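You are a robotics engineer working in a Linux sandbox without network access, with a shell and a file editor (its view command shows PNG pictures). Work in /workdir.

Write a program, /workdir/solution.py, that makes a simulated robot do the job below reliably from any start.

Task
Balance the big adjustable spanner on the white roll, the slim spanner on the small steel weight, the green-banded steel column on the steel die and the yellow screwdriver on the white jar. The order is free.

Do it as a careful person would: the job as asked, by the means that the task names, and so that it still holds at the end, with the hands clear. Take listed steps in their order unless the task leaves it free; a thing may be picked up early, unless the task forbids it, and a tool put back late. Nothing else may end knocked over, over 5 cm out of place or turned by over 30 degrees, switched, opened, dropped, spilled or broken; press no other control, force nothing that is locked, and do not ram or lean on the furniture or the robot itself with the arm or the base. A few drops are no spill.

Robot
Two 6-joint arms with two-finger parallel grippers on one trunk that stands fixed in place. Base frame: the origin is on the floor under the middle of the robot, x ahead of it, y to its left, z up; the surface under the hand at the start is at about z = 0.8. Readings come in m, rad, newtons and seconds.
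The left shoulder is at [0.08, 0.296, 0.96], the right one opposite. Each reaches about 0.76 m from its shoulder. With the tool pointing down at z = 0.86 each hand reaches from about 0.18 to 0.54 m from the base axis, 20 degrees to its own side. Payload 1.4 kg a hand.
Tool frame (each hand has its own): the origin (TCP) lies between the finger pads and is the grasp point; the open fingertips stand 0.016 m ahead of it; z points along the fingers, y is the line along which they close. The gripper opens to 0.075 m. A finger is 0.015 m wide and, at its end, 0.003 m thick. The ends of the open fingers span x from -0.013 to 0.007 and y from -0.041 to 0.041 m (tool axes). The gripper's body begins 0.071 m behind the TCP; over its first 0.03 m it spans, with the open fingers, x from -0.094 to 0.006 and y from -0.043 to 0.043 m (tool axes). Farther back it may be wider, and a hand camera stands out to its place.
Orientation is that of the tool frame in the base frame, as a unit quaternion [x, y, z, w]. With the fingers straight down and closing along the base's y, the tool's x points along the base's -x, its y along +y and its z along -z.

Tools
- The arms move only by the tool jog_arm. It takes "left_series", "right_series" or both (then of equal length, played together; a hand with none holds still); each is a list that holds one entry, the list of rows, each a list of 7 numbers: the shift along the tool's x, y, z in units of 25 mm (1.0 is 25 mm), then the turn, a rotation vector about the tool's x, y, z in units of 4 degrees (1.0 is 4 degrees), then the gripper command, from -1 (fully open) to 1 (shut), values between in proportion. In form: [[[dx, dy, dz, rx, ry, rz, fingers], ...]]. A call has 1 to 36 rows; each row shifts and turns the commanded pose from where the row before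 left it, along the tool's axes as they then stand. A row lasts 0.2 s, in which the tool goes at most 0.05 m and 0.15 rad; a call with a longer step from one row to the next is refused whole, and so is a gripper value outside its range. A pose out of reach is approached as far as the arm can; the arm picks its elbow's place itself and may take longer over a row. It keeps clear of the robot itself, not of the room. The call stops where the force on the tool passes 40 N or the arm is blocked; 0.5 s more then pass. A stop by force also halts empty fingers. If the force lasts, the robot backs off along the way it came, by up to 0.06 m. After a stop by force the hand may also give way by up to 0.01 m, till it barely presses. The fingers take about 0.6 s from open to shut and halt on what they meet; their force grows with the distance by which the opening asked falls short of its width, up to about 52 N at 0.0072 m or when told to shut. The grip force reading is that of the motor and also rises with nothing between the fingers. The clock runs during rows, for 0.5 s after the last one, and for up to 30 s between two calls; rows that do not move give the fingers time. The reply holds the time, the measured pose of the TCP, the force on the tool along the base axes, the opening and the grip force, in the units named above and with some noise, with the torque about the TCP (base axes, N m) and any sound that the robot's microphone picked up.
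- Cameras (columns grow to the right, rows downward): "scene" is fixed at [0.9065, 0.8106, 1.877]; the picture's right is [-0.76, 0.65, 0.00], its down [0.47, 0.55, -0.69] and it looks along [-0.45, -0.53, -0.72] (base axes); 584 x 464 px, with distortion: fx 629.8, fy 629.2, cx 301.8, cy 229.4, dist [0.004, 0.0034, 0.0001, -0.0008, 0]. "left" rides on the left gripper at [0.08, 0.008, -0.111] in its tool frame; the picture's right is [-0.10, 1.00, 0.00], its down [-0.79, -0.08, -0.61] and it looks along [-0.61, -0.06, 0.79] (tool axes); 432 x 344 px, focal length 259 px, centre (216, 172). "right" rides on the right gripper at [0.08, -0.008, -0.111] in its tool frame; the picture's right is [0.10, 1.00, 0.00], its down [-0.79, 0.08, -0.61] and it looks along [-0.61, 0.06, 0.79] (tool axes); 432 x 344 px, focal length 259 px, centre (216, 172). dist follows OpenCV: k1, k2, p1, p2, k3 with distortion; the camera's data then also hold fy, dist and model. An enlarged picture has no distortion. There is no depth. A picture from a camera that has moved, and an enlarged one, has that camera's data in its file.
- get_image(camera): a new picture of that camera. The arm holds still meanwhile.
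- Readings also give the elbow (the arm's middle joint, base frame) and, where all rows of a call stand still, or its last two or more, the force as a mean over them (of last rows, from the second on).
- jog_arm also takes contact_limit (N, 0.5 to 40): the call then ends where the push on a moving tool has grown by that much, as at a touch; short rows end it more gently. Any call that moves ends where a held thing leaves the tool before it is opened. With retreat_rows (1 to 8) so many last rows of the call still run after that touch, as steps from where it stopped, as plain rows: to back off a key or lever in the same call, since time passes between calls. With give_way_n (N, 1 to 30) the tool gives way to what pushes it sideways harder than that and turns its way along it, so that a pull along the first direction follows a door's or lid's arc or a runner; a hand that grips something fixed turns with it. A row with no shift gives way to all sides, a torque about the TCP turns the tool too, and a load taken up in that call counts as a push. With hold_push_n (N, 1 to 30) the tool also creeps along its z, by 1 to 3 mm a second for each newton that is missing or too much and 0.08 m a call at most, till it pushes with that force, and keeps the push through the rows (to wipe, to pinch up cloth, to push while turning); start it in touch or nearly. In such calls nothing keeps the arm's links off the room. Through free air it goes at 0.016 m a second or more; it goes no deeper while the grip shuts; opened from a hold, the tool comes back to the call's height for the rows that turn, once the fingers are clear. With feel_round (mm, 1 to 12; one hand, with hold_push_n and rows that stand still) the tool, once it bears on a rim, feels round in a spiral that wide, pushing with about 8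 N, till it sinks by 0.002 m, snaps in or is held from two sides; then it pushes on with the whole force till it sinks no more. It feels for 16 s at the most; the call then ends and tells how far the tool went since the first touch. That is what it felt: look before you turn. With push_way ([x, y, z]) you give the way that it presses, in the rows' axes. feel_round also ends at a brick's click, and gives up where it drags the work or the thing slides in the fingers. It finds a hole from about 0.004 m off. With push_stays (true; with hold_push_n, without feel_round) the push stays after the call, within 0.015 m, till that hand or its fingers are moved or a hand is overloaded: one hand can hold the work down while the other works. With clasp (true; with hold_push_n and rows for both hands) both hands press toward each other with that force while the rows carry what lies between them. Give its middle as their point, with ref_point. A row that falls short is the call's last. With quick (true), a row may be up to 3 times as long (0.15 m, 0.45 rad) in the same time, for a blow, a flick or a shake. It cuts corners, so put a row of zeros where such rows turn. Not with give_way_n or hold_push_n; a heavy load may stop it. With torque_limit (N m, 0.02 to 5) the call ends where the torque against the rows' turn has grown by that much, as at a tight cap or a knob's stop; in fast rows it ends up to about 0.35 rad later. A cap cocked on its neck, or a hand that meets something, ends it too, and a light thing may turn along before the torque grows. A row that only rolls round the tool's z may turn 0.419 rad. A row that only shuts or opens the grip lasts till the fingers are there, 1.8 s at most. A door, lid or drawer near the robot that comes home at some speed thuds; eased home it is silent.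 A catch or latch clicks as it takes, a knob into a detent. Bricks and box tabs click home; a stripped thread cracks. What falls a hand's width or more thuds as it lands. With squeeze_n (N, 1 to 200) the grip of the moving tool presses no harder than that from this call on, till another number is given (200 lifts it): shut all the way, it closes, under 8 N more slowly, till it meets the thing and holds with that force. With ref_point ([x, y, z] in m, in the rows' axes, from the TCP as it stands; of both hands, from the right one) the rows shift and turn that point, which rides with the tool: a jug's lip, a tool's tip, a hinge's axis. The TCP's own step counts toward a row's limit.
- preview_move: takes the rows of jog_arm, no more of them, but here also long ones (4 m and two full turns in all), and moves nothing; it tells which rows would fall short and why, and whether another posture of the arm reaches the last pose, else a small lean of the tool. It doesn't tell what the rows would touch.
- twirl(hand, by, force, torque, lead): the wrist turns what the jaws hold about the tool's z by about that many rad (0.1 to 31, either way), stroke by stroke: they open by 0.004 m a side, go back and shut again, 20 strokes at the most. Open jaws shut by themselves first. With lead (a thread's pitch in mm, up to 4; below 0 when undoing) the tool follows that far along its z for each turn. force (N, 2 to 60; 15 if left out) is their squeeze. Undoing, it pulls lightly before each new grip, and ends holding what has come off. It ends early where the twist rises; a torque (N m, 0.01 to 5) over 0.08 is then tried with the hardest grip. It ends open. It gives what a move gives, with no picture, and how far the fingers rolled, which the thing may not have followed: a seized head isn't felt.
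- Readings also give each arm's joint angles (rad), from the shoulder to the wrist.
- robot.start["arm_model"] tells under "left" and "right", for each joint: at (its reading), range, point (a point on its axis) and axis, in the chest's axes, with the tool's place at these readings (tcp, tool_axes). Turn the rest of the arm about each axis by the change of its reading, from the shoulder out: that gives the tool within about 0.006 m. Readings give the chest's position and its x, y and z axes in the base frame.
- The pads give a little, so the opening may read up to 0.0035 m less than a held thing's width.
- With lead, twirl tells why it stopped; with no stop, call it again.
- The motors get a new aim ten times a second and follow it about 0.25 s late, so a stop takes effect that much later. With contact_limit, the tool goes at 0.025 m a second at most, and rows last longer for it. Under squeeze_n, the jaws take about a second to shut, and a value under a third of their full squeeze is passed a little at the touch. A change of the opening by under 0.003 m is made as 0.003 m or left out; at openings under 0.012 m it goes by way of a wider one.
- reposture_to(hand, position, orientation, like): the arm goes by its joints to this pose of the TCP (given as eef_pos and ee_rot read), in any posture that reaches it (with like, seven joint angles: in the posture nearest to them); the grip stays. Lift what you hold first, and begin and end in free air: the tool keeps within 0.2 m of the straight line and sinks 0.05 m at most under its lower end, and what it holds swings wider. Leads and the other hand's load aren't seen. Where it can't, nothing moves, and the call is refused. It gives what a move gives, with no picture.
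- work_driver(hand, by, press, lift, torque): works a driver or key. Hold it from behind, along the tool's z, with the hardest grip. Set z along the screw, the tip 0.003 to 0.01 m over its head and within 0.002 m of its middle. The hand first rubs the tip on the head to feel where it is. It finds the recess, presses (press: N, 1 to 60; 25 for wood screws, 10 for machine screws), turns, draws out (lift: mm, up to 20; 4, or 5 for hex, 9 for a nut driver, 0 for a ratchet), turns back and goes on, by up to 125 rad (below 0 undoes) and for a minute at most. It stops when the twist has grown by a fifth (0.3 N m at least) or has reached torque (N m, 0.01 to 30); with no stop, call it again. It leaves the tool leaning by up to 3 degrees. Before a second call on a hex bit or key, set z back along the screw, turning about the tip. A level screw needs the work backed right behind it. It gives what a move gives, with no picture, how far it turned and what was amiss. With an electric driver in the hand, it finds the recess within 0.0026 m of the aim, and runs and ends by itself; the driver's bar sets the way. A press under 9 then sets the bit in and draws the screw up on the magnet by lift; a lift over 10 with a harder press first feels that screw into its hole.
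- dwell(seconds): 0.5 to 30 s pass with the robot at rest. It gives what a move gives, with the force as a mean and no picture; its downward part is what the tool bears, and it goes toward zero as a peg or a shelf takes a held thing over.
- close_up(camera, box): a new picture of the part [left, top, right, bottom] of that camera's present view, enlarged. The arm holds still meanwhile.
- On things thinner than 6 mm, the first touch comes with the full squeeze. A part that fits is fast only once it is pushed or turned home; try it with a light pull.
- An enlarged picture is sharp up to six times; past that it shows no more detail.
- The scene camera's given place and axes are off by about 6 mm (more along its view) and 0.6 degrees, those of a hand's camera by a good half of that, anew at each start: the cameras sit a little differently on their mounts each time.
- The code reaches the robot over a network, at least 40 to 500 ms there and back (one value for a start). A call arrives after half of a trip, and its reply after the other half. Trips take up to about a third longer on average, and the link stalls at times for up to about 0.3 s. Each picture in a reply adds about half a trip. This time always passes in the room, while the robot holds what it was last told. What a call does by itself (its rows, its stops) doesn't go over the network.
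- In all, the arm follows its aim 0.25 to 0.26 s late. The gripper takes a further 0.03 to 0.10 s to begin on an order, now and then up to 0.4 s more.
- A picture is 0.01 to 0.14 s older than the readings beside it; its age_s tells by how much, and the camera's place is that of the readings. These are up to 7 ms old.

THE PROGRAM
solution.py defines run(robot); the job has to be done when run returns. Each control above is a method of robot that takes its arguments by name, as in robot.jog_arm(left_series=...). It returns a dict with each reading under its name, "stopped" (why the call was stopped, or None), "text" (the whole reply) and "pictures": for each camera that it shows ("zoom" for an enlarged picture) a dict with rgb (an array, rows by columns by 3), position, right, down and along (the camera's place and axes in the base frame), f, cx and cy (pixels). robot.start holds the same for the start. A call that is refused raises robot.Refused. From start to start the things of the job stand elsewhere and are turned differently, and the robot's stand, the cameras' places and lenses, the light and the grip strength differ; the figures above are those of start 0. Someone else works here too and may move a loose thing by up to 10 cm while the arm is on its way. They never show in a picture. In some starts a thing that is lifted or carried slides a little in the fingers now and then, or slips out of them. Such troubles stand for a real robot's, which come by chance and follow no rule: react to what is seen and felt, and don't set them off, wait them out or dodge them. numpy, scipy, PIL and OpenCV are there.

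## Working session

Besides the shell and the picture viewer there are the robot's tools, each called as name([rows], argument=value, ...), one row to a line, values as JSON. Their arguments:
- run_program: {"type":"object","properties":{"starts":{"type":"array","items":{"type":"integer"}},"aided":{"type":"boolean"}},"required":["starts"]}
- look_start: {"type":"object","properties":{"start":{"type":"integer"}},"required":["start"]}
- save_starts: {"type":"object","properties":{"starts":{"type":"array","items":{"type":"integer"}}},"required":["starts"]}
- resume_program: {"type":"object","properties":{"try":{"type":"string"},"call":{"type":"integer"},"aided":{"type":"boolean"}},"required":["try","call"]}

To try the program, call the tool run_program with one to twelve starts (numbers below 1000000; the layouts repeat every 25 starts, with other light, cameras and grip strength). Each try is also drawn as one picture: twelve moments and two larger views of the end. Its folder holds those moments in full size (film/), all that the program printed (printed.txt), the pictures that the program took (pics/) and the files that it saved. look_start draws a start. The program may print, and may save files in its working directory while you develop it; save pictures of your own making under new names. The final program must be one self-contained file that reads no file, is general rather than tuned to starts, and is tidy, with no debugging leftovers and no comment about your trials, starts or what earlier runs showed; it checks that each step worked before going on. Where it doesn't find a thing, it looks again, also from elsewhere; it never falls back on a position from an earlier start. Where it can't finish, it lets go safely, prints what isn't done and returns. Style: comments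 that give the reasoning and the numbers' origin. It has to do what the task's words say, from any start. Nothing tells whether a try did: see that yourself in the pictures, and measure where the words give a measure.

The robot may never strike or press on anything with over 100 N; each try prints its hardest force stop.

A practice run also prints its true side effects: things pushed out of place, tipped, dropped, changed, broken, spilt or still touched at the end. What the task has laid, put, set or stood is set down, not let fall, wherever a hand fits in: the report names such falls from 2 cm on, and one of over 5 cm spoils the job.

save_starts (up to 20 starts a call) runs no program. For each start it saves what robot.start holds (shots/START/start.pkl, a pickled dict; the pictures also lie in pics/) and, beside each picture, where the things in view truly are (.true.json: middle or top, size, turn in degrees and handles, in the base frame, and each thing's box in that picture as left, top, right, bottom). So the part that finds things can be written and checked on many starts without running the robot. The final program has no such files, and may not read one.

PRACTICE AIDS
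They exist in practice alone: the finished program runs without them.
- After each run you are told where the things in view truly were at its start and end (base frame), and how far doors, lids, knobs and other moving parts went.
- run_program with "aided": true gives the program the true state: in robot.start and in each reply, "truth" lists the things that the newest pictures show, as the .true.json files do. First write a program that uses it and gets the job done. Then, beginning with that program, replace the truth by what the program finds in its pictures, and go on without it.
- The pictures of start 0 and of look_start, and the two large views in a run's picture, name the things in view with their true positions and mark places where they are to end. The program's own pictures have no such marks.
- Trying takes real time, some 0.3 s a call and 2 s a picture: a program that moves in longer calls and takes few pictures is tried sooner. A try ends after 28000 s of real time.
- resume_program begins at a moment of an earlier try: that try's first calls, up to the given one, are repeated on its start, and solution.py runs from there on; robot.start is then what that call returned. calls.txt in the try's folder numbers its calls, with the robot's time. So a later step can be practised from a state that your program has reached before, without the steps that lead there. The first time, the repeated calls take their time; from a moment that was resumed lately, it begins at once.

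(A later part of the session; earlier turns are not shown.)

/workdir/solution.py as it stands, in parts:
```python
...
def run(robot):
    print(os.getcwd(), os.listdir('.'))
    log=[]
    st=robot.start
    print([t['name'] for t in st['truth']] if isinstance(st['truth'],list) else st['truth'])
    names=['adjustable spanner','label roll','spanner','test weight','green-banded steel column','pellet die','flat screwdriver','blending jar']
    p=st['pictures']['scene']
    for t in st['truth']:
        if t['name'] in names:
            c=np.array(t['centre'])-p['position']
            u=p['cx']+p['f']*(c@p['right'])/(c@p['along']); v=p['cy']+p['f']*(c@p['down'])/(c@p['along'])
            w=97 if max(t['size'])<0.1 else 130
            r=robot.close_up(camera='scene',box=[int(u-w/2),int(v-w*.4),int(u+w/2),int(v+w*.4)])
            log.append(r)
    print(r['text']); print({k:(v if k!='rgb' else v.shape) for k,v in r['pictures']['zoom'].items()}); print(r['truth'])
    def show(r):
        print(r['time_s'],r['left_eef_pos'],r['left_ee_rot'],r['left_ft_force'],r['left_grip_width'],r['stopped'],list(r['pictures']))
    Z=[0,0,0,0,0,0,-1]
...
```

```bash
cd /workdir; cat > dev/lib0.py <<'E'
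import numpy as np, pickle
from scipy.spatial.transform import Rotation as Rot
np.set_printoptions(precision=4,suppress=True,linewidth=170)
SIDE={'left':1,'right':-1}
R0=np.diag([-1.,1,-1])
def rv(v): return Rot.from_rotvec(v).as_matrix()
def lg(R): return Rot.from_matrix(R).as_rotvec()
def Rz(a): return rv([0,0,a])
def Ry(a): return rv([0,a,0])
def Rx(a): return rv([a,0,0])
def pose(R,p):
    T=np.eye(4);T[:3,:3]=R;T[:3,3]=p;return T
inv=np.linalg.inv
FORE=np.hypot(.245,.06); BEND=np.arctan2(.06,.245)
def ik(hand,T):
    s=SIDE[hand]
    W=T[:3,3]-T[:3,:3]@[.044,0,.1663]-[.06,.3*s,.96]
    a=np.arctan2(W[1],W[0])
    phi,b,c=Rot.from_matrix(Rz(-a)@T[:3,:3]@R0).as_euler('YXZ')
    r=np.hypot(W[0],W[1])-.02+.074*np.sin(phi); z=W[2]+.074*np.cos(phi)
    D=np.hypot(r,z)
    cs=(D*D-.264**2-FORE**2)/(2*.264*FORE)
    if abs(cs)>1: return None
    e=np.arccos(cs)
    q2=np.arctan2(r,z)-np.arctan2(FORE*np.sin(e),.264+FORE*np.cos(e))
    q4=e+BEND
    return np.array([-s*a,q2,q4,phi+np.pi-q2-q4,np.pi/2+s*b,s*c])
def fk(hand,q):
    s=SIDE[hand]
    a=-s*q[0]; phi=q[1]+q[2]+q[3]-np.pi
    W=np.array([.02,0,0])+Ry(q[1])@[0,0,.264]+Ry(q[1]+q[2]-np.pi/2)@[.245,0,.06]+Ry(phi)@[0,0,-.074]
    R=Rz(a)@Ry(phi)@Rx(s*(q[4]-np.pi/2))@Rz(s*q[5])@R0
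    return pose(R,Rz(a)@W+[.06,.3*s,.96]+R@[.044,0,.1663])
LO=np.array([-2.58,-1.53,.42,-1.536,.035,-2.059]);HI=np.array([3.0,2.059,3.05,1.536,3.1,2.059])
def margin(hand,T):
    q=ik(hand,T)
    return -1 if q is None else min((q-LO).min(),(HI-q).min())
def read(r,h): return pose(Rot.from_quat(r[h+'_ee_rot']).as_matrix(),r[h+'_eef_pos'])
def joints(r,h): return np.delete(r[h+'_joint angles'],2)
class Arm:
    def __init__(s,robot,h):
        s.robot=robot;s.h=h;s.r=robot.start;s.cmd=read(s.r,h);s.g=-1
    def rows(s,T,step=.02,n=None):
        A=s.cmd; w=lg(A[:3,:3].T@T[:3,:3]); d=T[:3,3]-A[:3,3]
        n=n or max(1,int(np.ceil(max(np.linalg.norm(d)/step,np.linalg.norm(w)/.12))))
        out=[]
        for k in range(n):
            Rk=A[:3,:3]@rv(w*k/n)
            out.append([*(Rk.T@d/n/.025),*(w/n/np.radians(4)),s.g])
        s.cmd=T.copy()
        return [[float(x) for x in r] for r in out]
    def jog(s,rows,**k):
        for i in range(0,len(rows),36):
            s.r=s.robot.jog_arm(**{s.h+'_series':[rows[i:i+36]]},**k)
        return s.r
    def go(s,T,step=.02,n=None,**k): return s.jog(s.rows(T,step,n),**k)
    def repo(s,T):
        s.r=s.robot.reposture_to(hand=s.h,position=T[:3,3].tolist(),orientation=Rot.from_matrix(T[:3,:3]).as_quat().tolist());s.cmd=T.copy();return s.r
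    @property
    def T(s): return read(s.r,s.h)
def lean_pose(h,p,yaw=None,extra=0.):
    d=np.array(p[:2])-[.06,.3*SIDE[h]]; a=np.arctan2(d[1],d[0])
    if yaw is None: yaw=a
    for l in np.radians(np.arange(0,60,2)):
        T=pose(rv(np.array([np.sin(a),-np.cos(a),0])*(l+extra))@Rz(yaw)@R0,p)
        if margin(h,T)>.15: return T
def truth(r,n):
    for t in r['truth']:
        if t['name']==n: return t
NAMES=['adjustable spanner','label roll','spanner','test weight','green-banded steel column','pellet die','flat screwdriver','blending jar']
def zoom_at(robot,cam,p,pts,pad=6):
    c=np.asarray(pts)-p['position']
    u=p['cx']+p['f']*(c@p['right'])/(c@p['along']); v=p['cy']+p['f']*(c@p['down'])/(c@p['along'])
    H,W=p['rgb'].shape[:2]
    w=max(u.max()-u.min()+2*pad,(v.max()-v.min()+2*pad)*W/H,W/6); w=min(w,W);hh=w*H/W
    l=np.clip((u.max()+u.min())/2-w/2,0,W-w);t=np.clip((v.max()+v.min())/2-hh/2,0,H-hh)
    return robot.close_up(camera=cam,box=[int(l),int(t),int(l+w),int(t+hh)])
def corners(t):
    R=Rz(np.radians(t['yaw']))
    return np.array([R@(np.array(t['size'])/2*[a,b,c])+t['centre'] for a in(-1,1) for b in(-1,1) for c in(-1,1)])
E
cat > dev/exp1.py <<'E'
def run(robot):
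    st=robot.start; log=[]
    for h in SIDE: print(h,joints(st,h),ik(h,read(st,h)),fk(h,joints(st,h))[:3,3]-st[h+'_eef_pos'])
    rng=np.random.default_rng(0)
    A=Arm(robot,'right')
    for P in ([.55,-.12,.93],[.42,-.33,.90]):
        T0=lean_pose('right',P)
        A.go(T0); print('q0',ik('right',T0), 'err',A.T[:3,3]-T0[:3,3])
        for k in range(60):
            T=A.cmd.copy()
            if k%15==0: T=T0.copy(); T[:3,3]+=rng.normal(0,.006,3)
            else: T[:3,3]+=rng.normal(0,.0015,3)
            A.go(T)
            log.append((ik('right',T),joints(A.r,'right'),ik('right',A.T),T[:3,3],A.T[:3,3],A.r['right_ft_force']))
        # dither
        for k in range(8):
            T=T0.copy(); T[:3,3]+=rng.normal(0,.003,3); q=ik('right',T)
            rows=[]
            for j,a in enumerate([1,-.8,.62,-.46,.32,-.2,.1,0]):
                rows+=A.rows(fk('right',q+a*np.array([.012,.012,.015,.03,.03,.03])),n=1)
            A.jog(rows)
            print('dither',(A.T[:3,3]-T[:3,3])*1000,(joints(A.r,'right')-q)*1000)
    pickle.dump(log,open('log.pkl','wb'))
E
cat dev/lib0.py dev/exp1.py > solution.py
```

```text
(no output)
```

run_program(starts=[3,28], aided=true)

```text
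start 3: the program ran to its end; ended at 176 s after 138 calls; force stops 0; side effects: none; picture: runs/005_start3/film.png
truly, at the start (base frame, m): adjustable spanner middle [0.366, -0.04, 0.808], turned -72.0 degrees; label roll middle [0.368, -0.298, 0.82], turned 60.0 degrees; spanner middle [0.36, 0.167, 0.804], turned -127.0 degrees; test weight middle [0.542, 0.061, 0.823], turned 46.0 degrees; green-banded steel column middle [0.574, -0.012, 0.807], turned -170.0 degrees; pellet die middle [0.519, -0.097, 0.833], turned 155.0 degrees; flat screwdriver middle [0.544, 0.247, 0.815], turned -90.0 degrees; blending jar middle [0.409, 0.395, 0.842], turned -66.0 degrees; columns drawer middle [0.5, 0.1, 0.622], slid to 0.0 (shut 0.0, open 0.38)
truly, at the end (base frame, m): adjustable spanner middle [0.366, -0.04, 0.808], turned -72.0 degrees; label roll middle [0.368, -0.298, 0.82], turned 60.0 degrees; spanner middle [0.36, 0.167, 0.804], turned -127.0 degrees; test weight middle [0.542, 0.061, 0.823], turned 46.0 degrees; green-banded steel column middle [0.574, -0.012, 0.807], turned -170.0 degrees; pellet die middle [0.519, -0.097, 0.833], turned 155.0 degrees; flat screwdriver middle [0.544, 0.247, 0.815], turned -90.0 degrees; blending jar middle [0.409, 0.395, 0.842], turned -66.0 degrees; middle monitor panel middle [0.788, -0.342, 1.04], turned to -0.1 degrees (shut -4.0, open 18.0); middle monitor middle [0.81, -0.342, 0.949], turned -90.0 degrees; pen middle [0.68, -0.007, 0.805], turned -90.0 degrees; columns drawer middle [0.5, 0.1, 0.622], slid to 0.0 (shut 0.0, open 0.38)
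truly, parts that move: columns drawer slides from 0 (shut) to 380 (open) mm: 0 at the start, 0 to 0 on the way, 0 at the end; middle monitor panel turns from -4 (shut) to 18 (open) degrees: -0.1 at the start, -0.1 to -0.1 on the way, -0.1 at the end
left [0.51  0.223 1.45  1.468 1.578 0.506] [0.5091 0.2222 1.4513 1.4665 1.5762 0.5051] [-0.      0.      0.0001]
right [0.7   0.154 1.532 1.45  1.564 0.7  ] [0.7008 0.1535 1.5323 1.4507 1.5647 0.6989] [ 0.0003  0.0001 -0.0001]
q0 [ 0.352   0.9577  0.6173  1.2175  1.5708 -0.    ] err [-0.0008  0.0006  0.0045]
dither [-3.5864  0.2286 -4.5394] [  2.3538 -27.8595  69.9034 -38.5754   4.0499   3.0725]
dither [-2.599  -1.3894  1.6405] [ -1.0205 -35.3709  59.0934 -29.25     0.8959   1.9018]
dither [-2.6703  0.1331 -3.4544] [  2.2615 -26.4969  61.0747 -31.1167   0.2301   3.8302]
dither [-3.777  -0.1672 -2.5767] [  1.862  -24.9282  53.3164 -25.9308  -1.4082  -0.6911]
dither [-1.2605 -0.1482 -3.3506] [ -0.558  -25.6064  62.7354 -36.6568  -2.9459  -0.6636]
dither [-4.9298 -0.4521  0.457 ] [  2.375  -46.5306  84.7755 -38.7892  -0.2328   4.791 ]
dither [-3.6822 -1.059  -4.8094] [  1.7245 -26.3266  67.1991 -33.4022   0.7565   3.0239]
dither [-3.7597  0.6154 -4.488 ] [  2.6788 -21.4759  56.6123 -27.6727  -1.1549   0.2574]
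q0 [-0.0831  0.5461  1.4455  1.15    1.5708 -0.    ] err [-0.0005 -0.0004 -0.0042]
dither [-2.4117 -0.3383  0.125 ] [ -1.7521 -10.3598  16.2961  -5.529    0.2037  -4.8934]
dither [-2.9387  0.6144 -0.0024] [-0.0339 -9.9497 15.9151 -5.558  -4.7963 -6.1751]
dither [-3.4847  0.4413 -1.7782] [-0.8218 -8.5418 20.3044 -8.3553 -3.7963 -1.963 ]
dither [-2.5569 -0.1938 -2.7672] [-2.4373 -4.4684 18.8041 -8.9284 -1.7963 -3.5785]
dither [-2.6825  0.2864  0.2125] [ -0.8445 -13.6425  18.4259 -10.3761   0.2037  -1.9857]
dither [-2.432  -0.4187 -3.1506] [ -1.481   -4.5291  20.4825 -12.5461  -1.7963  -0.6222]
dither [-3.0844 -0.6564 -1.9739] [-3.7822 -6.3051 17.8571 -8.1447 -1.7963 -4.9234]
dither [-1.8594 -0.2366  0.2474] [ -2.2107 -10.9244  14.7282  -7.3965  -1.7963  -1.3519]

start 28: the program ran to its end; ended at 144 s after 138 calls; force stops 0; side effects: none; picture: runs/005_start28/film.png
truly, at the start (base frame, m): adjustable spanner middle [0.366, -0.04, 0.808], turned -72.0 degrees; label roll middle [0.368, -0.298, 0.82], turned 60.0 degrees; spanner middle [0.36, 0.167, 0.804], turned -127.0 degrees; test weight middle [0.542, 0.061, 0.823], turned 46.0 degrees; green-banded steel column middle [0.574, -0.012, 0.807], turned -170.0 degrees; pellet die middle [0.519, -0.097, 0.833], turned 155.0 degrees; flat screwdriver middle [0.544, 0.247, 0.815], turned -90.0 degrees; blending jar middle [0.409, 0.395, 0.842], turned -66.0 degrees; columns drawer middle [0.5, 0.1, 0.622], slid to 0.0 (shut 0.0, open 0.38)
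truly, at the end (base frame, m): adjustable spanner middle [0.366, -0.04, 0.808], turned -72.0 degrees; label roll middle [0.368, -0.298, 0.82], turned 60.0 degrees; spanner middle [0.36, 0.167, 0.804], turned -127.0 degrees; test weight middle [0.542, 0.061, 0.823], turned 46.0 degrees; green-banded steel column middle [0.574, -0.012, 0.807], turned -170.0 degrees; pellet die middle [0.519, -0.097, 0.833], turned 155.0 degrees; flat screwdriver middle [0.544, 0.247, 0.815], turned -90.0 degrees; blending jar middle [0.409, 0.395, 0.842], turned -66.0 degrees; middle monitor panel middle [0.788, -0.342, 1.04], turned to -0.1 degrees (shut -4.0, open 18.0); middle monitor middle [0.81, -0.342, 0.949], turned -90.0 degrees; pen middle [0.68, -0.007, 0.805], turned -90.0 degrees; columns drawer middle [0.5, 0.1, 0.622], slid to 0.0 (shut 0.0, open 0.38)
truly, parts that move: columns drawer slides from 0 (shut) to 380 (open) mm: 0 at the start, 0 to 0 on the way, 0 at the end; middle monitor panel turns from -4 (shut) to 18 (open) degrees: -0.1 at the start, -0.1 to -0.1 on the way, -0.1 at the end
left [0.456 0.126 1.566 1.45  1.578 0.45 ] [0.456  0.1246 1.5666 1.4494 1.5779 0.452 ] [ 0.      0.0001 -0.0002]
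right [-0.48   0.098  1.606  1.433  1.581 -0.478] [-0.48    0.0981  1.6046  1.4343  1.5797 -0.478 ] [-0.0001 -0.0002 -0.0003]
q0 [ 0.352   0.9577  0.6173  1.2175  1.5708 -0.    ] err [0.0002 0.0002 0.0042]
dither [-0.8864  0.1286 -5.0394] [ 0.3538 10.1405 -0.0966  3.4246  0.0499 -1.9275]
dither [-0.999  -0.4894 -4.6595] [-1.0205  1.6291 16.0934 -8.25   -1.1041 -1.0982]
dither [-1.2703 -0.5669 -5.6544] [ 0.2615 14.5031 -3.9253  6.8833  0.2301 -1.1698]
dither [0.423  0.9328 1.3233] [  1.862   14.0718 -29.6836  20.0692  -0.4082   0.3089]
dither [0.0395 1.0518 1.6494] [ 1.442   0.3936 -7.2646  3.3432 -2.9459 -2.6636]
dither [-0.6298 -0.6521 -4.143 ] [ -1.625   15.4694 -13.2245  12.2108  -3.2328  -4.209 ]
dither [ 0.1178  0.541  -1.4094] [ -0.2755  11.6734 -14.8009  10.5978  -3.2435  -3.9761]
dither [ 0.3403  0.3154 -5.088 ] [ -0.3212  15.5241 -11.3877   5.3273  -1.1549  -1.7426]
q0 [-0.0831  0.5461  1.4455  1.15    1.5708 -0.    ] err [ 0.0018  0.0017 -0.0037]
dither [ 0.6883  0.4617 -0.875 ] [ 1.2479  3.6402 -1.7039 -1.529  -1.7963 -0.8934]
dither [ 0.1613  0.3144 -0.8024] [-0.0339  6.0503 -3.0849  3.442  -3.7963 -1.1751]
dither [ 1.6153 -0.4587  1.1218] [-0.8218  2.4582 -9.6956  1.6447 -1.7963 -1.963 ]
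dither [ 0.1431 -0.0938 -4.3672] [-0.4373 14.5316 -4.1959  0.0716  0.2037 -3.5785]
dither [0.5175 0.9864 1.4125] [ 1.1555  1.3575 -9.5741  7.6239 -3.7963 -2.9857]
dither [-0.732   0.7813 -3.0506] [-0.481  13.4709 -5.5175  6.4539 -1.7963 -0.6222]
dither [ 0.5156  0.1436 -3.8739] [ 0.2178 17.6949 -9.1429  3.8553 -1.7963  2.0766]
dither [ 0.9406 -0.1366  1.0474] [ 1.7893  1.0756 -6.2718  1.6035  0.2037 -4.3519]
```

```bash
cd /workdir; python3 - <<'E'
import pickle,numpy as np
np.set_printoptions(precision=1,suppress=True,linewidth=190,formatter={'float':lambda x:'%6.1f'%x})
for d in ['005_start3','005_start28']:
    L=pickle.load(open(f'runs/{d}/log.pkl','rb'))
    for rngk in (range(0,22),range(60,85)):
      q0=L[rngk[0]][0]
      for k in rngk:
        qc,qr,qi,pc,pm,f=L[k]
        print(k,(qc-q0)[:5]*1000,(qi-qc)*1000,(pm-pc)*1000,np.array(f))
      print()
E
```

```text
0 [   0.0    0.0    0.0    0.0    0.0] [   3.3  -21.0   24.6  -15.2    6.8    6.8] [  -0.5    0.8    4.2] [  -8.2   -2.7   -2.9]
1 [  -1.6    0.2   -2.7    2.4   -0.5] [   4.5  -14.3   12.2   -7.5    6.8    8.0] [  -0.5    1.5    4.0] [  -8.4   -3.2   -2.3]
2 [  -0.3   24.5  -44.5   20.0   -0.1] [   3.6  -14.4   11.6   -6.8    6.5    7.2] [  -0.4    1.1    4.3] [  -7.6   -2.7   -1.8]
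3 [  -0.7   -0.3    2.5   -2.1   -0.3] [   3.3   12.4   -4.6    7.3    6.2    7.6] [  -1.6    0.5   -5.2] [   4.3    2.0    1.5]
4 [   1.0  -38.9   82.6  -43.7    0.4] [   3.1   18.2   -7.1   10.2    4.8    6.1] [  -2.0    0.4   -7.4] [  11.7    5.3    2.7]
5 [   0.2  -51.5  107.9  -56.4    0.1] [   3.4   23.6  -19.2   14.5    5.2    5.9] [  -1.0    0.9   -6.8] [  12.6    4.7    3.2]
6 [   2.7  -42.0   91.1  -49.1    0.9] [   1.4   17.8   -7.8   11.3    4.2    4.5] [  -1.8   -0.4   -7.1] [   1.9    0.9   -0.4]
7 [  -0.5  -26.2   59.4  -33.2   -0.2] [   3.6   -4.1    0.4    0.2    5.5    7.6] [  -0.5    1.2    1.9] [  -4.2   -1.1   -0.9]
8 [  -1.2  -15.8   44.5  -28.7   -0.4] [   3.4   -7.2   -4.2    3.6    6.1    7.0] [  -0.3    1.0    4.6] [  -6.0   -2.3   -2.7]
9 [  -1.5  -29.9   69.6  -39.7   -0.5] [   4.1    9.6  -22.1   13.3    6.9    7.9] [   0.1    1.4    1.0] [   2.5    1.1    1.0]
10 [  -1.1  -44.4   97.6  -53.1   -0.4] [   3.3   17.9  -13.6   10.7    6.2    7.7] [  -0.9    0.7   -5.5] [   5.0    2.1    1.6]
11 [  -1.0  -35.5   78.7  -43.3   -0.3] [   3.2    7.8  -14.3    9.2    6.3    7.1] [  -0.1    0.9   -0.2] [  -7.5   -3.5   -2.6]
12 [  -0.7  -42.1   86.3  -44.2   -0.2] [   2.6   13.1  -19.2    8.9    5.7    4.7] [   0.8    0.9   -1.4] [   7.5    3.3    2.3]
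13 [  -5.7  -23.0   41.3  -18.3   -2.0] [   2.8   -4.8   -2.1    1.2    5.2    4.6] [  -0.1    0.8    3.0] [ -11.0   -3.5   -2.9]
14 [  -4.9    2.7   -8.8    6.1   -1.7] [   2.4   -9.1   -0.7    0.2    5.7    4.1] [   0.1    0.5    4.8] [ -11.0   -3.3   -2.9]
15 [  19.4   45.0 -119.3   74.3    6.6] [  -4.9    2.8  -13.8    6.8   -1.2    0.3] [   1.3   -2.0    2.1] [  -8.4   -4.2   -3.1]Traceback (most recent call last):
  File "<stdin>", line 9, in <module>
TypeError: unsupported operand type(s) for -: 'NoneType' and 'float'
```

```bash
cd /workdir; python3 - <<'E'
import pickle,numpy as np
np.set_printoptions(precision=1,suppress=True,linewidth=190,formatter={'float':lambda x:'%6.1f'%x})
for d in ['005_start28']:
    L=pickle.load(open(f'runs/{d}/log.pkl','rb'))
    for rngk in (range(60,92),):
      q0=L[rngk[0]][0]
      for k in rngk:
        qc,qr,qi,pc,pm,f=L[k]
        print(k,(qc-q0)[:3]*1000,(qi-q0)[:5]*1000,(qi-qc)[:4]*1000,(pm-pc)*1000,np.array(f))
      print()
E
```

```text
60 [   0.0    0.0    0.0] [   4.8    0.5    0.3   -0.7   -4.0] [   4.8    0.5    0.3   -0.7] [   0.3    2.6   -0.3] [  -5.2    1.2   -0.5]
61 [  -2.1   -9.0    5.7] [   2.1   -0.8    0.7    4.3   -3.8] [   4.3    8.2   -5.0    1.0] [   0.9    2.3   -1.7] [  -2.7    1.1   -1.8]
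62 [   6.3   -8.6    9.8] [   5.6    0.8   -1.8    5.2   -3.8] [  -0.7    9.4  -11.6    6.4] [   1.2    0.1   -0.6] [  -0.3    0.5   -0.4]
63 [   5.8   -5.5    1.7] [   6.3    0.3   -1.1    4.9   -3.8] [   0.5    5.9   -2.7    1.1] [   0.2    0.6   -1.4] [  -2.2    0.0   -0.9]
64 [   3.8   -4.4    5.2] [   4.6    1.0   -1.7    4.9   -3.8] [   0.9    5.4   -6.9    5.6] [   0.3    0.8   -0.2] [  -3.8    1.2   -0.9]
65 [   4.4   16.3  -15.3] [   4.3   13.8  -20.6    4.9   -4.1] [  -0.2   -2.5   -5.2    5.9] [   0.2    0.5    2.2] [  -4.6    0.5   -1.1]
66 [   6.7   12.6   -6.3] [   4.1   13.9  -20.7    2.9   -4.2] [  -2.6    1.4  -14.4    9.2] [   1.7   -0.7    2.9] [   1.0    0.2    1.1]
67 [  10.7   20.5  -18.0] [   7.8   21.2  -23.5    4.5   -3.9] [  -2.9    0.7   -5.5    7.0] [  -0.2   -0.8    1.2] [  -9.4    0.3   -2.0]
68 [   6.9   18.9  -11.2] [   5.5   20.5  -22.2   -0.1   -4.1] [  -1.5    1.6  -11.0    7.6] [   1.2   -0.2    2.0] [  -1.5   -0.9    0.9]
69 [  10.9    7.6   -3.0] [   7.1   18.0  -19.2   -0.7   -4.1] [  -3.8   10.4  -16.2    3.9] [   2.9   -1.3   -0.1] [   3.6   -1.0    1.0]
70 [   6.2    2.6   15.7] [   7.0   18.4    1.0   -9.2   -3.6] [   0.8   15.8  -14.7    9.0] [   1.1    0.7   -2.1] [   4.7   -0.5    1.2]
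71 [  -5.4   -0.3   27.0] [  -0.1   19.0   17.7  -20.5   -3.2] [   5.3   19.2   -9.3    6.2] [   0.1    2.6   -4.5] [   5.0    0.3    0.4]
72 [  -6.3    6.7   10.8] [  -2.2   19.6   11.9  -17.3   -3.3] [   4.1   12.8    1.1    0.2] [  -1.0    2.3   -4.7] [  -2.7    1.3   -1.2]
73 [  -0.0    2.6   16.1] [   0.5   17.8   13.2  -18.8   -3.4] [   0.5   15.2   -2.9   -0.1] [  -0.1    0.6   -4.7] [   1.4    0.1   -1.1]
74 [   9.2   -0.6   23.2] [   4.9   18.6   13.1  -19.5   -3.5] [  -4.3   19.2  -10.0    3.0] [   0.8   -1.4   -4.5] [   1.7   -0.4   -0.4]
75 [   7.5  -48.7   80.4] [   5.3  -28.7   68.6  -25.7   -3.4] [  -2.2   20.1  -11.8    5.9] [   0.7   -0.5   -4.1] [   7.7   -1.7    0.5]
76 [   4.3  -43.0   66.7] [   4.2  -28.4   69.0  -24.4   -3.3] [  -0.1   14.5    2.4   -0.7] [  -1.4    0.5   -5.4] [  -0.9   -1.2   -1.3]
77 [   2.1  -37.8   57.7] [   2.3  -29.2   59.4  -22.0   -3.6] [   0.2    8.6    1.7   -2.1] [  -0.5    0.7   -3.3] [  -2.3   -0.4   -1.1]
78 [  10.6  -43.0   70.0] [   8.1  -28.8   58.4  -23.4   -3.8] [  -2.5   14.2  -11.7    3.6] [   1.6   -0.6   -2.3] [   2.0   -0.6    0.4]
79 [   6.5  -44.8   74.8] [   6.3  -28.7   62.2  -25.4   -3.7] [  -0.2   16.1  -12.6    4.7] [   1.6    0.4   -2.6] [   3.7   -1.0    0.3]
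80 [   9.4  -44.5   78.0] [   6.3  -29.8   63.9  -28.0   -3.7] [  -3.1   14.7  -14.1    5.6] [   1.8   -0.8   -1.8] [   4.0   -0.9    1.0]
81 [   4.0  -43.9   82.1] [   4.6  -28.9   72.7  -31.6   -3.5] [   0.5   14.9   -9.5    6.7] [   0.3    0.7   -2.8] [   4.7    0.6    0.3]
82 [   8.7  -27.3   61.3] [   6.5  -27.3   62.1  -30.7   -3.8] [  -2.3    0.0    0.8    3.4] [  -1.1   -0.3   -0.0] [  -4.7   -0.1   -1.1]
83 [   4.7  -34.6   72.8] [   5.8  -28.3   62.1  -31.6   -3.9] [   1.1    6.4  -10.8    6.5] [   1.2    0.9    0.3] [   4.1   -0.2    0.3]
84 [   1.9  -32.5   77.3] [   3.8  -27.7   66.1  -38.2   -4.0] [   1.9    4.8  -11.2    6.6] [   1.5    1.2    0.9] [   1.8   -0.9    0.4]
85 [   4.1  -23.9   66.3] [   5.0  -28.2   67.3  -38.9   -4.0] [   1.0   -4.3    1.0    3.5] [  -0.8    1.1    1.4] [  -3.1    0.4   -0.5]
86 [   2.0  -21.2   79.9] [   3.0  -23.0   64.6  -49.5   -4.4] [   1.0   -1.8  -15.3    9.3] [   2.5    0.9    4.1] [  -0.9    0.1    0.9]
87 [  -1.9  -18.6   82.0] [   1.8  -23.6   68.6  -54.9   -2.5] [   3.7   -5.0  -13.4    8.6] [   2.4    1.6    4.8] [   0.2    0.1    1.3]
88 [   0.6  -21.1   93.0] [   2.8  -25.3   82.9  -65.5   -2.4] [   2.2   -4.2  -10.2    6.5] [   1.9    1.0    3.8] [   3.6    0.2    0.7]
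89 [   2.5  -30.7  103.4] [   5.0  -22.3   89.8  -63.3   -3.8] [   2.5    8.4  -13.6    9.4] [   1.3    1.3    0.3] [  -2.9    0.3    0.0]
90 [  13.2  -42.1   76.3] [   9.6  -23.1   72.9  -33.6   -3.4] [  -3.6   19.0   -3.4    0.6] [  -0.4   -1.0   -5.7] [  -0.9   -0.6   -1.9]
91 [   8.6  -40.7   69.1] [   6.1  -24.0   65.1  -28.9   -3.5] [  -2.5   16.7   -4.1   -0.4] [   0.2   -0.5   -4.8] [   3.3    0.0   -1.2]
```

```bash
cd /workdir; cat >> dev/lib0.py <<'E'
LO[2]=.6
def jgo(A,T,step=.03):
    qa=ik(A.h,A.cmd); qb=ik(A.h,T)
    P=[fk(A.h,qa+(qb-qa)*t) for t in np.linspace(0,1,21)]
    L=sum(np.linalg.norm(a[:3,3]-b[:3,3]) for a,b in zip(P,P[1:]));Wd=sum(np.linalg.norm(lg(a[:3,:3].T@b[:3,:3])) for a,b in zip(P,P[1:]))
    n=int(max(L/step,Wd/.11))+1
    rows=[]
    for k in range(1,n+1): rows+=A.rows(fk(A.h,qa+(qb-qa)*k/n),n=1)
    return A.jog(rows)
def park(A): jgo(A,fk(A.h,np.array([-1.3,.1,1.65,1.35,1.57,0])))
def best_pose(h,p,yaws):
    c=[lean_pose(h,p,y) for y in yaws]; c=[T for T in c if T is not None]
    return min(c,key=lambda T:abs(ik(h,T)[5])*.2+T[2,2]) if c else None
E
cat > dev/exp2.py <<'E'
def run(robot):
    st=robot.start; log=[]
    arms={h:Arm(robot,h) for h in SIDE}
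    for A in arms.values(): park(A)
    r=robot.get_image(camera='scene'); log.append(('scene',None,r)); ps=r['pictures']['scene']
    tr={n:truth(r,n) for n in NAMES if truth(r,n)}
    for n,t in tr.items():
        log.append(('scene',n,zoom_at(robot,'scene',ps,corners(t),10)))
    for h,A in arms.items():
        mine=[n for n in tr if (tr[n]['centre'][1]>0)==(h=='left')]
        for n in sorted(mine,key=lambda n:-abs(tr[n]['centre'][1])):
            t=tr[n]; p=np.array(t['centre']); y=np.radians(t['yaw'])
            yaws=[y,y+np.pi] if t['size'][0]>.1 else [None]
            for k,z in enumerate([.95,max(.89,t['foot_top_z'][1]+.045),.95]):
                T=best_pose(h,[p[0],p[1],z],yaws)
                if T is None: continue
                jgo(A,T)
                if k==2: continue
                r=robot.get_image(camera=h); log.append((h,n,r))
                if k==1: log.append((h,n,zoom_at(robot,h,r['pictures'][h],corners(t),25)))
        park(A)
    pickle.dump(log,open('log.pkl','wb'))
E
cat dev/lib0.py dev/exp2.py > solution.py
```

```text
(no output)
```

run_program(starts=[4,6,11,17], aided=true)

```text
start 4: the program ran to its end; ended at 66 s after 61 calls; force stops 0; side effects: none; picture: runs/006_start4/film.png
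truly, at the start (base frame, m): adjustable spanner middle [0.315, -0.388, 0.808], turned 102.0 degrees; label roll middle [0.509, -0.601, 0.82], turned 90.0 degrees; spanner middle [0.421, -0.018, 0.804], turned -22.0 degrees; test weight middle [0.459, -0.144, 0.823], turned 53.0 degrees; green-banded steel column middle [0.51, -0.407, 0.807], turned -178.0 degrees; pellet die middle [0.444, -0.324, 0.833], turned 166.0 degrees; flat screwdriver middle [0.54, -0.026, 0.815], turned -90.0 degrees; blending jar middle [0.45, 0.093, 0.842], turned 180.0 degrees; pen middle [0.63, -0.226, 0.805], turned -90.0 degrees; computer mouse middle [0.689, 0.268, 0.819], turned -75.0 degrees; middle monitor panel middle [0.738, -0.342, 1.04], turned to -0.1 degrees (shut -4.0, open 18.0)
truly, at the end (base frame, m): adjustable spanner middle [0.315, -0.388, 0.808], turned 102.0 degrees; label roll middle [0.509, -0.601, 0.82], turned 90.0 degrees; spanner middle [0.421, -0.018, 0.804], turned -22.0 degrees; test weight middle [0.459, -0.144, 0.823], turned 53.0 degrees; green-banded steel column middle [0.51, -0.407, 0.807], turned -178.0 degrees; pellet die middle [0.444, -0.324, 0.833], turned 166.0 degrees; flat screwdriver middle [0.54, -0.026, 0.815], turned -90.0 degrees; blending jar middle [0.45, 0.093, 0.842], turned 180.0 degrees
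truly, parts that move: middle monitor panel turns from -4 (shut) to 18 (open) degrees: -0.1 at the start, -0.1 to -0.1 on the way, -0.1 at the end; columns drawer slides from 0 (shut) to 380 (open) mm: 0 at the start, 0 to 0 on the way, 0 at the end; column oven door turns from 0 (shut) to 110 (open) degrees: 0 at the start, 0 to 0 on the way, 0 at the end

start 6: the program ran to its end; ended at 60 s after 61 calls; force stops 0; side effects: none; picture: runs/006_start6/film.png
truly, at the start (base frame, m): adjustable spanner middle [0.403, -0.158, 0.808], turned -73.0 degrees; label roll middle [0.412, -0.491, 0.82], turned -153.0 degrees; spanner middle [0.439, 0.027, 0.804], turned -21.0 degrees; test weight middle [0.446, 0.112, 0.823], turned -116.0 degrees; green-banded steel column middle [0.544, -0.301, 0.807], turned -62.0 degrees; pellet die middle [0.517, -0.159, 0.833], turned -90.0 degrees; flat screwdriver middle [0.593, 0.212, 0.815], turned -7.0 degrees; blending jar middle [0.384, 0.213, 0.842], turned 179.0 degrees
truly, at the end (base frame, m): adjustable spanner middle [0.403, -0.158, 0.808], turned -73.0 degrees; label roll middle [0.412, -0.491, 0.82], turned -153.0 degrees; spanner middle [0.439, 0.027, 0.804], turned -21.0 degrees; test weight middle [0.446, 0.112, 0.823], turned -116.0 degrees; green-banded steel column middle [0.544, -0.301, 0.807], turned -62.0 degrees; pellet die middle [0.517, -0.159, 0.833], turned -90.0 degrees; flat screwdriver middle [0.593, 0.212, 0.815], turned -7.0 degrees; blending jar middle [0.427, 0.279, 0.842], turned 179.0 degrees
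truly, parts that move: columns drawer slides from 0 (shut) to 380 (open) mm: 0 at the start, 0 to 0 on the way, 0 at the end; left monitor panel turns from -4 (shut) to 18 (open) degrees: -0.1 at the start, -0.1 to -0.1 on the way, -0.1 at the end; column oven door turns from 0 (shut) to 110 (open) degrees: 0 at the start, 0 to 0 on the way, 0 at the end; middle monitor panel turns from -4 (shut) to 18 (open) degrees: -0.1 at the start, -0.1 to -0.1 on the way, -0.1 at the end

start 11: the program ran to its end; ended at 94 s after 61 calls; force stops 0; side effects: none; picture: runs/006_start11/film.png
truly, at the start (base frame, m): adjustable spanner middle [0.432, -0.064, 0.808], turned 89.0 degrees; label roll middle [0.544, -0.287, 0.82], turned -108.0 degrees; spanner middle [0.468, 0.218, 0.804], turned 89.0 degrees; test weight middle [0.596, 0.198, 0.823], turned 106.0 degrees; green-banded steel column middle [0.594, 0.099, 0.807], turned 0.0 degrees; pellet die middle [0.548, 0.004, 0.833], turned 4.0 degrees; flat screwdriver middle [0.589, 0.347, 0.815], turned -84.0 degrees; blending jar middle [0.416, 0.429, 0.842], turned -130.0 degrees
truly, at the end (base frame, m): adjustable spanner middle [0.432, -0.064, 0.808], turned 89.0 degrees; label roll middle [0.544, -0.287, 0.82], turned -108.0 degrees; spanner middle [0.468, 0.218, 0.804], turned 89.0 degrees; test weight middle [0.596, 0.198, 0.823], turned 106.0 degrees; green-banded steel column middle [0.594, 0.099, 0.807], turned 0.0 degrees; pellet die middle [0.548, 0.004, 0.833], turned 4.0 degrees; flat screwdriver middle [0.589, 0.347, 0.815], turned -84.0 degrees; blending jar middle [0.416, 0.429, 0.842], turned -130.0 degrees
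truly, parts that move: columns drawer slides from 0 (shut) to 380 (open) mm: 0 at the start, 0 to 0 on the way, 0 at the end; left monitor panel turns from -4 (shut) to 18 (open) degrees: -0.1 at the start, -0.1 to -0.1 on the way, -0.1 at the end; middle monitor panel turns from -4 (shut) to 18 (open) degrees: -0.1 at the start, -0.1 to -0.1 on the way, -0.1 at the end

start 17: the program ran to its end; ended at 59 s after 61 calls; force stops 0; side effects: none; picture: runs/006_start17/film.png
truly, at the start (base frame, m): adjustable spanner middle [0.44, -0.194, 0.808], turned 2.0 degrees; label roll middle [0.383, -0.279, 0.82], turned -169.0 degrees; spanner middle [0.352, 0.195, 0.804], turned 67.0 degrees; test weight middle [0.436, 0.085, 0.823], turned 180.0 degrees; green-banded steel column middle [0.535, 0.006, 0.807], turned -144.0 degrees; pellet die middle [0.4, -0.097, 0.833], turned 18.0 degrees; flat screwdriver middle [0.539, 0.166, 0.815], turned 163.0 degrees; blending jar middle [0.422, 0.462, 0.842], turned -6.0 degrees
truly, at the end (base frame, m): adjustable spanner middle [0.44, -0.194, 0.808], turned 2.0 degrees; label roll middle [0.383, -0.279, 0.82], turned -169.0 degrees; spanner middle [0.352, 0.195, 0.804], turned 67.0 degrees; test weight middle [0.436, 0.085, 0.823], turned 180.0 degrees; green-banded steel column middle [0.535, 0.006, 0.807], turned -144.0 degrees; pellet die middle [0.4, -0.097, 0.833], turned 18.0 degrees; flat screwdriver middle [0.539, 0.166, 0.815], turned 163.0 degrees; blending jar middle [0.422, 0.462, 0.842], turned -6.0 degrees
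truly, parts that move: left monitor panel turns from -4 (shut) to 18 (open) degrees: -0.1 at the start, -0.1 to -0.1 on the way, -0.1 at the end; columns drawer slides from 0 (shut) to 380 (open) mm: 0 at the start, 0 to 0 on the way, 0 at the end; middle monitor panel turns from -4 (shut) to 18 (open) degrees: -0.1 at the start, -0.1 to -0.1 on the way, -0.1 at the end
```

```bash
cd /workdir; cat > dev/sheet.py <<'E'
import cv2,numpy as np
def sheet(ims,path,cols=4,size=None):
    size=size or (max(i.shape[1] for i in ims),max(i.shape[0] for i in ims))
    rows=(len(ims)+cols-1)//cols
    S=np.zeros((rows*size[1],cols*size[0],3),np.uint8)
    for k,im in enumerate(ims):
        s=min(size[0]/im.shape[1],size[1]/im.shape[0])
        if abs(s-1)>.02: im=cv2.resize(im,None,fx=s,fy=s,interpolation=cv2.INTER_AREA if s<1 else cv2.INTER_CUBIC)
        im=im[:size[1],:size[0]]
        S[(k//cols)*size[1]:(k//cols)*size[1]+im.shape[0],(k%cols)*size[0]:(k%cols)*size[0]+im.shape[1]]=im
    cv2.imwrite(path,S[...,::-1])
E
python3 - <<'E'
import pickle,sys
sys.path.insert(0,'dev')
from sheet import *
L=pickle.load(open('runs/006_start17/log.pkl','rb'))
ims=[list(r['pictures'].values())[0]['rgb'] for h,n,r in L if h!='scene']
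sheet([im for k,im in enumerate(ims) if k%3],'viz/a.png',4)
E
```

```text
(no output)
```

View /workdir/viz/a.png

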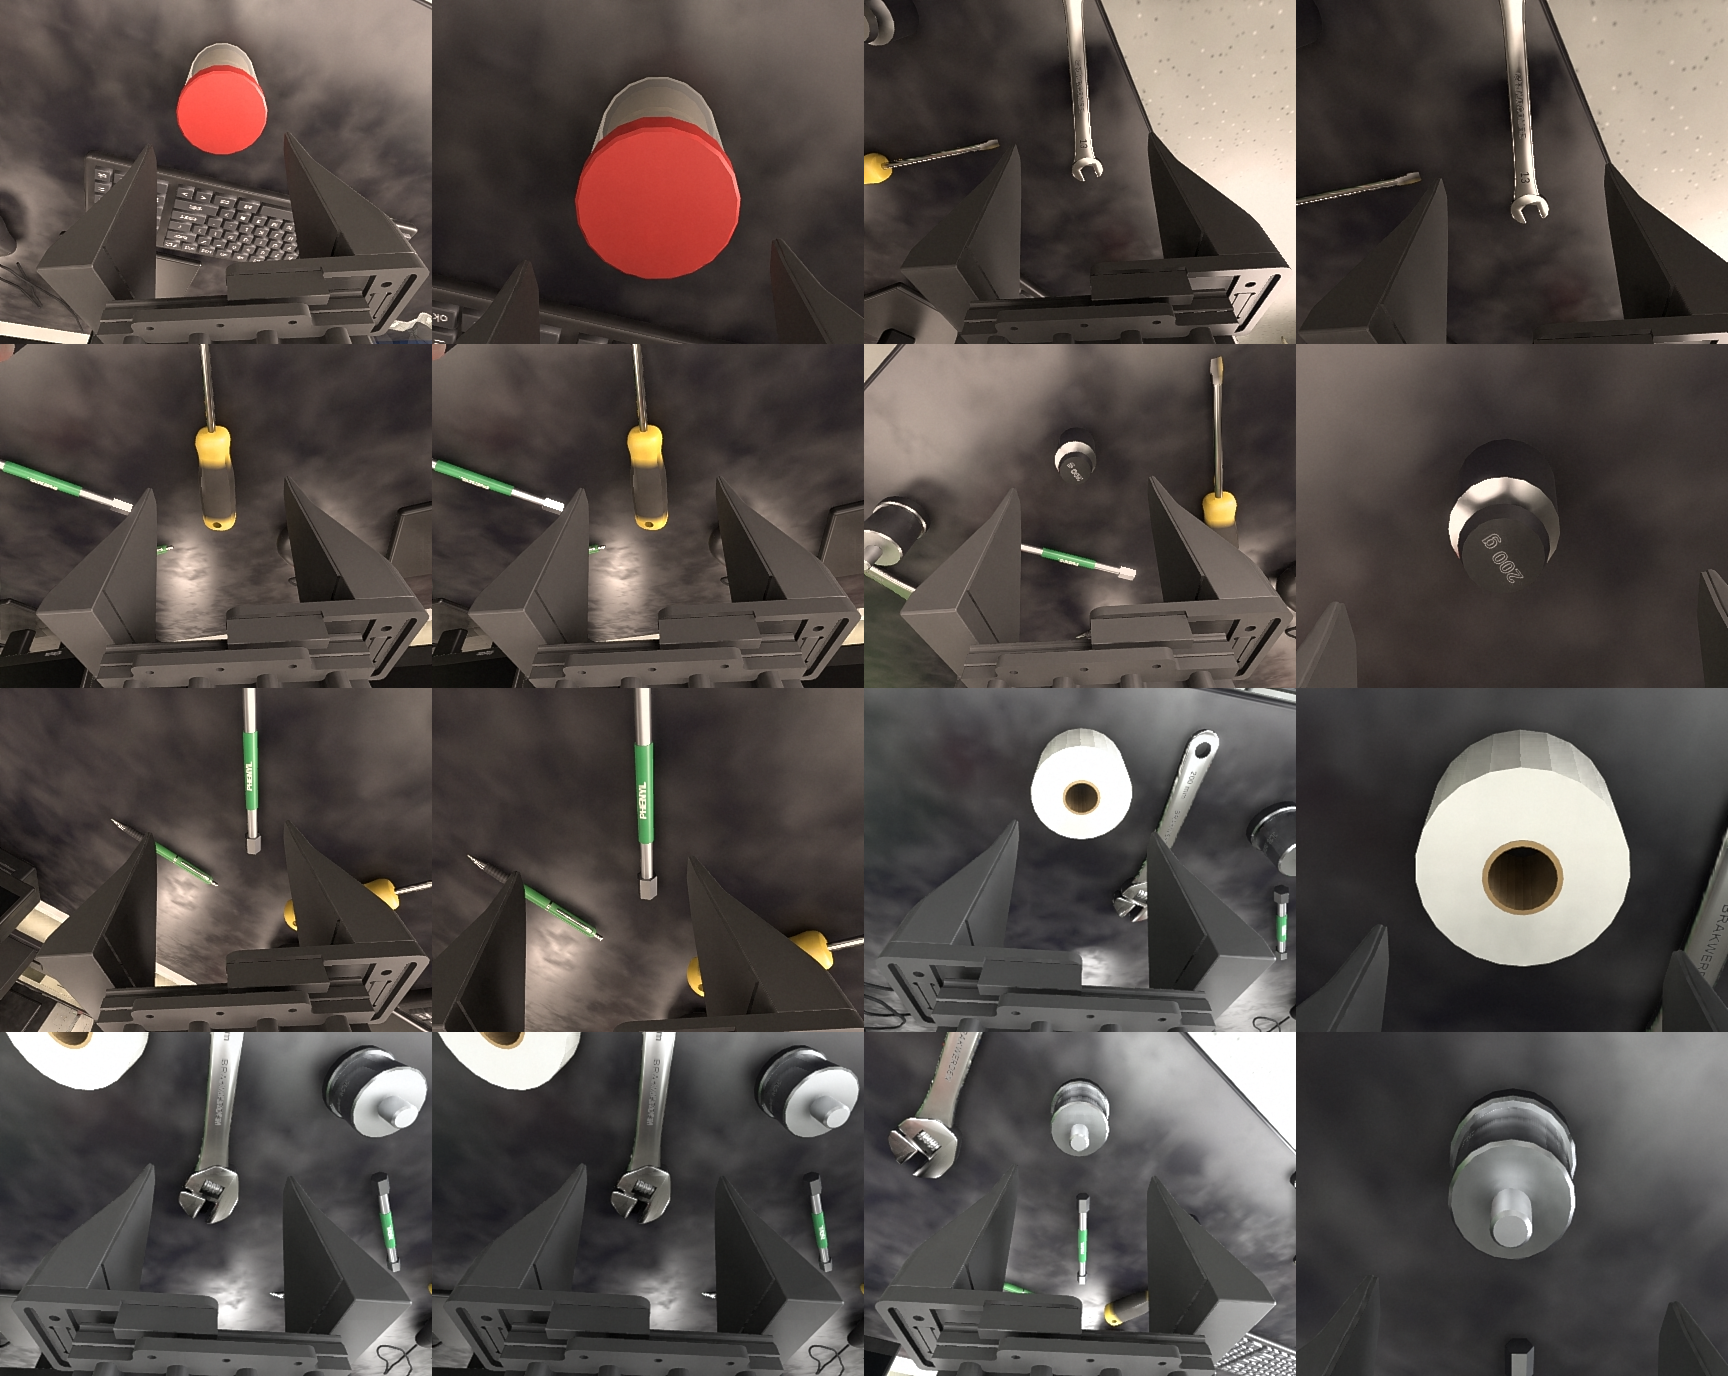

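```bash
cd /workdir; cat > dev/rect.py <<'E'
import pickle,sys,cv2,numpy as np
sys.path.insert(0,'dev')
from sheet import *
from lib0 import *
def rect(p,t,z,S=7,L=120,Wd=36,off=(0,0)):
    xs,ys=np.meshgrid(np.arange(-L*S,L*S)/S/1000+off[0],-np.arange(-Wd*S,Wd*S)/S/1000+off[1])
    P=np.stack([xs,ys,0*xs],-1)@Rz(np.radians(t['yaw'])).T+[t['centre'][0],t['centre'][1],z]-p['position']
    u=p['cx']+p['f']*(P@p['right'])/(P@p['along']); v=p['cy']+p['f']*(P@p['down'])/(P@p['along'])
    im=cv2.remap(p['rgb'],u.astype('f4'),v.astype('f4'),cv2.INTER_CUBIC)
    im=(255*(im/255.)**.7).astype('u1')
    for x in range(-L,L,10):
        for y in range(-30,31,10): cv2.circle(im,((x+L)*S,(Wd-y)*S),1,(255,0,0),-1)
        cv2.putText(im,str(x),((x+L)*S-8,12),0,.4,(0,255,255))
    return im
if __name__=='__main__':
    ims=[]
    for n,z in [('adjustable spanner',.812),('spanner',.806)]:
      for s in [6,11]:
        L=pickle.load(open(f'runs/006_start{s}/log.pkl','rb'))
        for h,nn,r in L:
            if h=='scene' and nn==n: ims.append(rect(r['pictures']['zoom'],truth(r,n),z))
    sheet(ims,'viz/a.png',1)
E
python3 dev/rect.py
```

```text
(no output)
```

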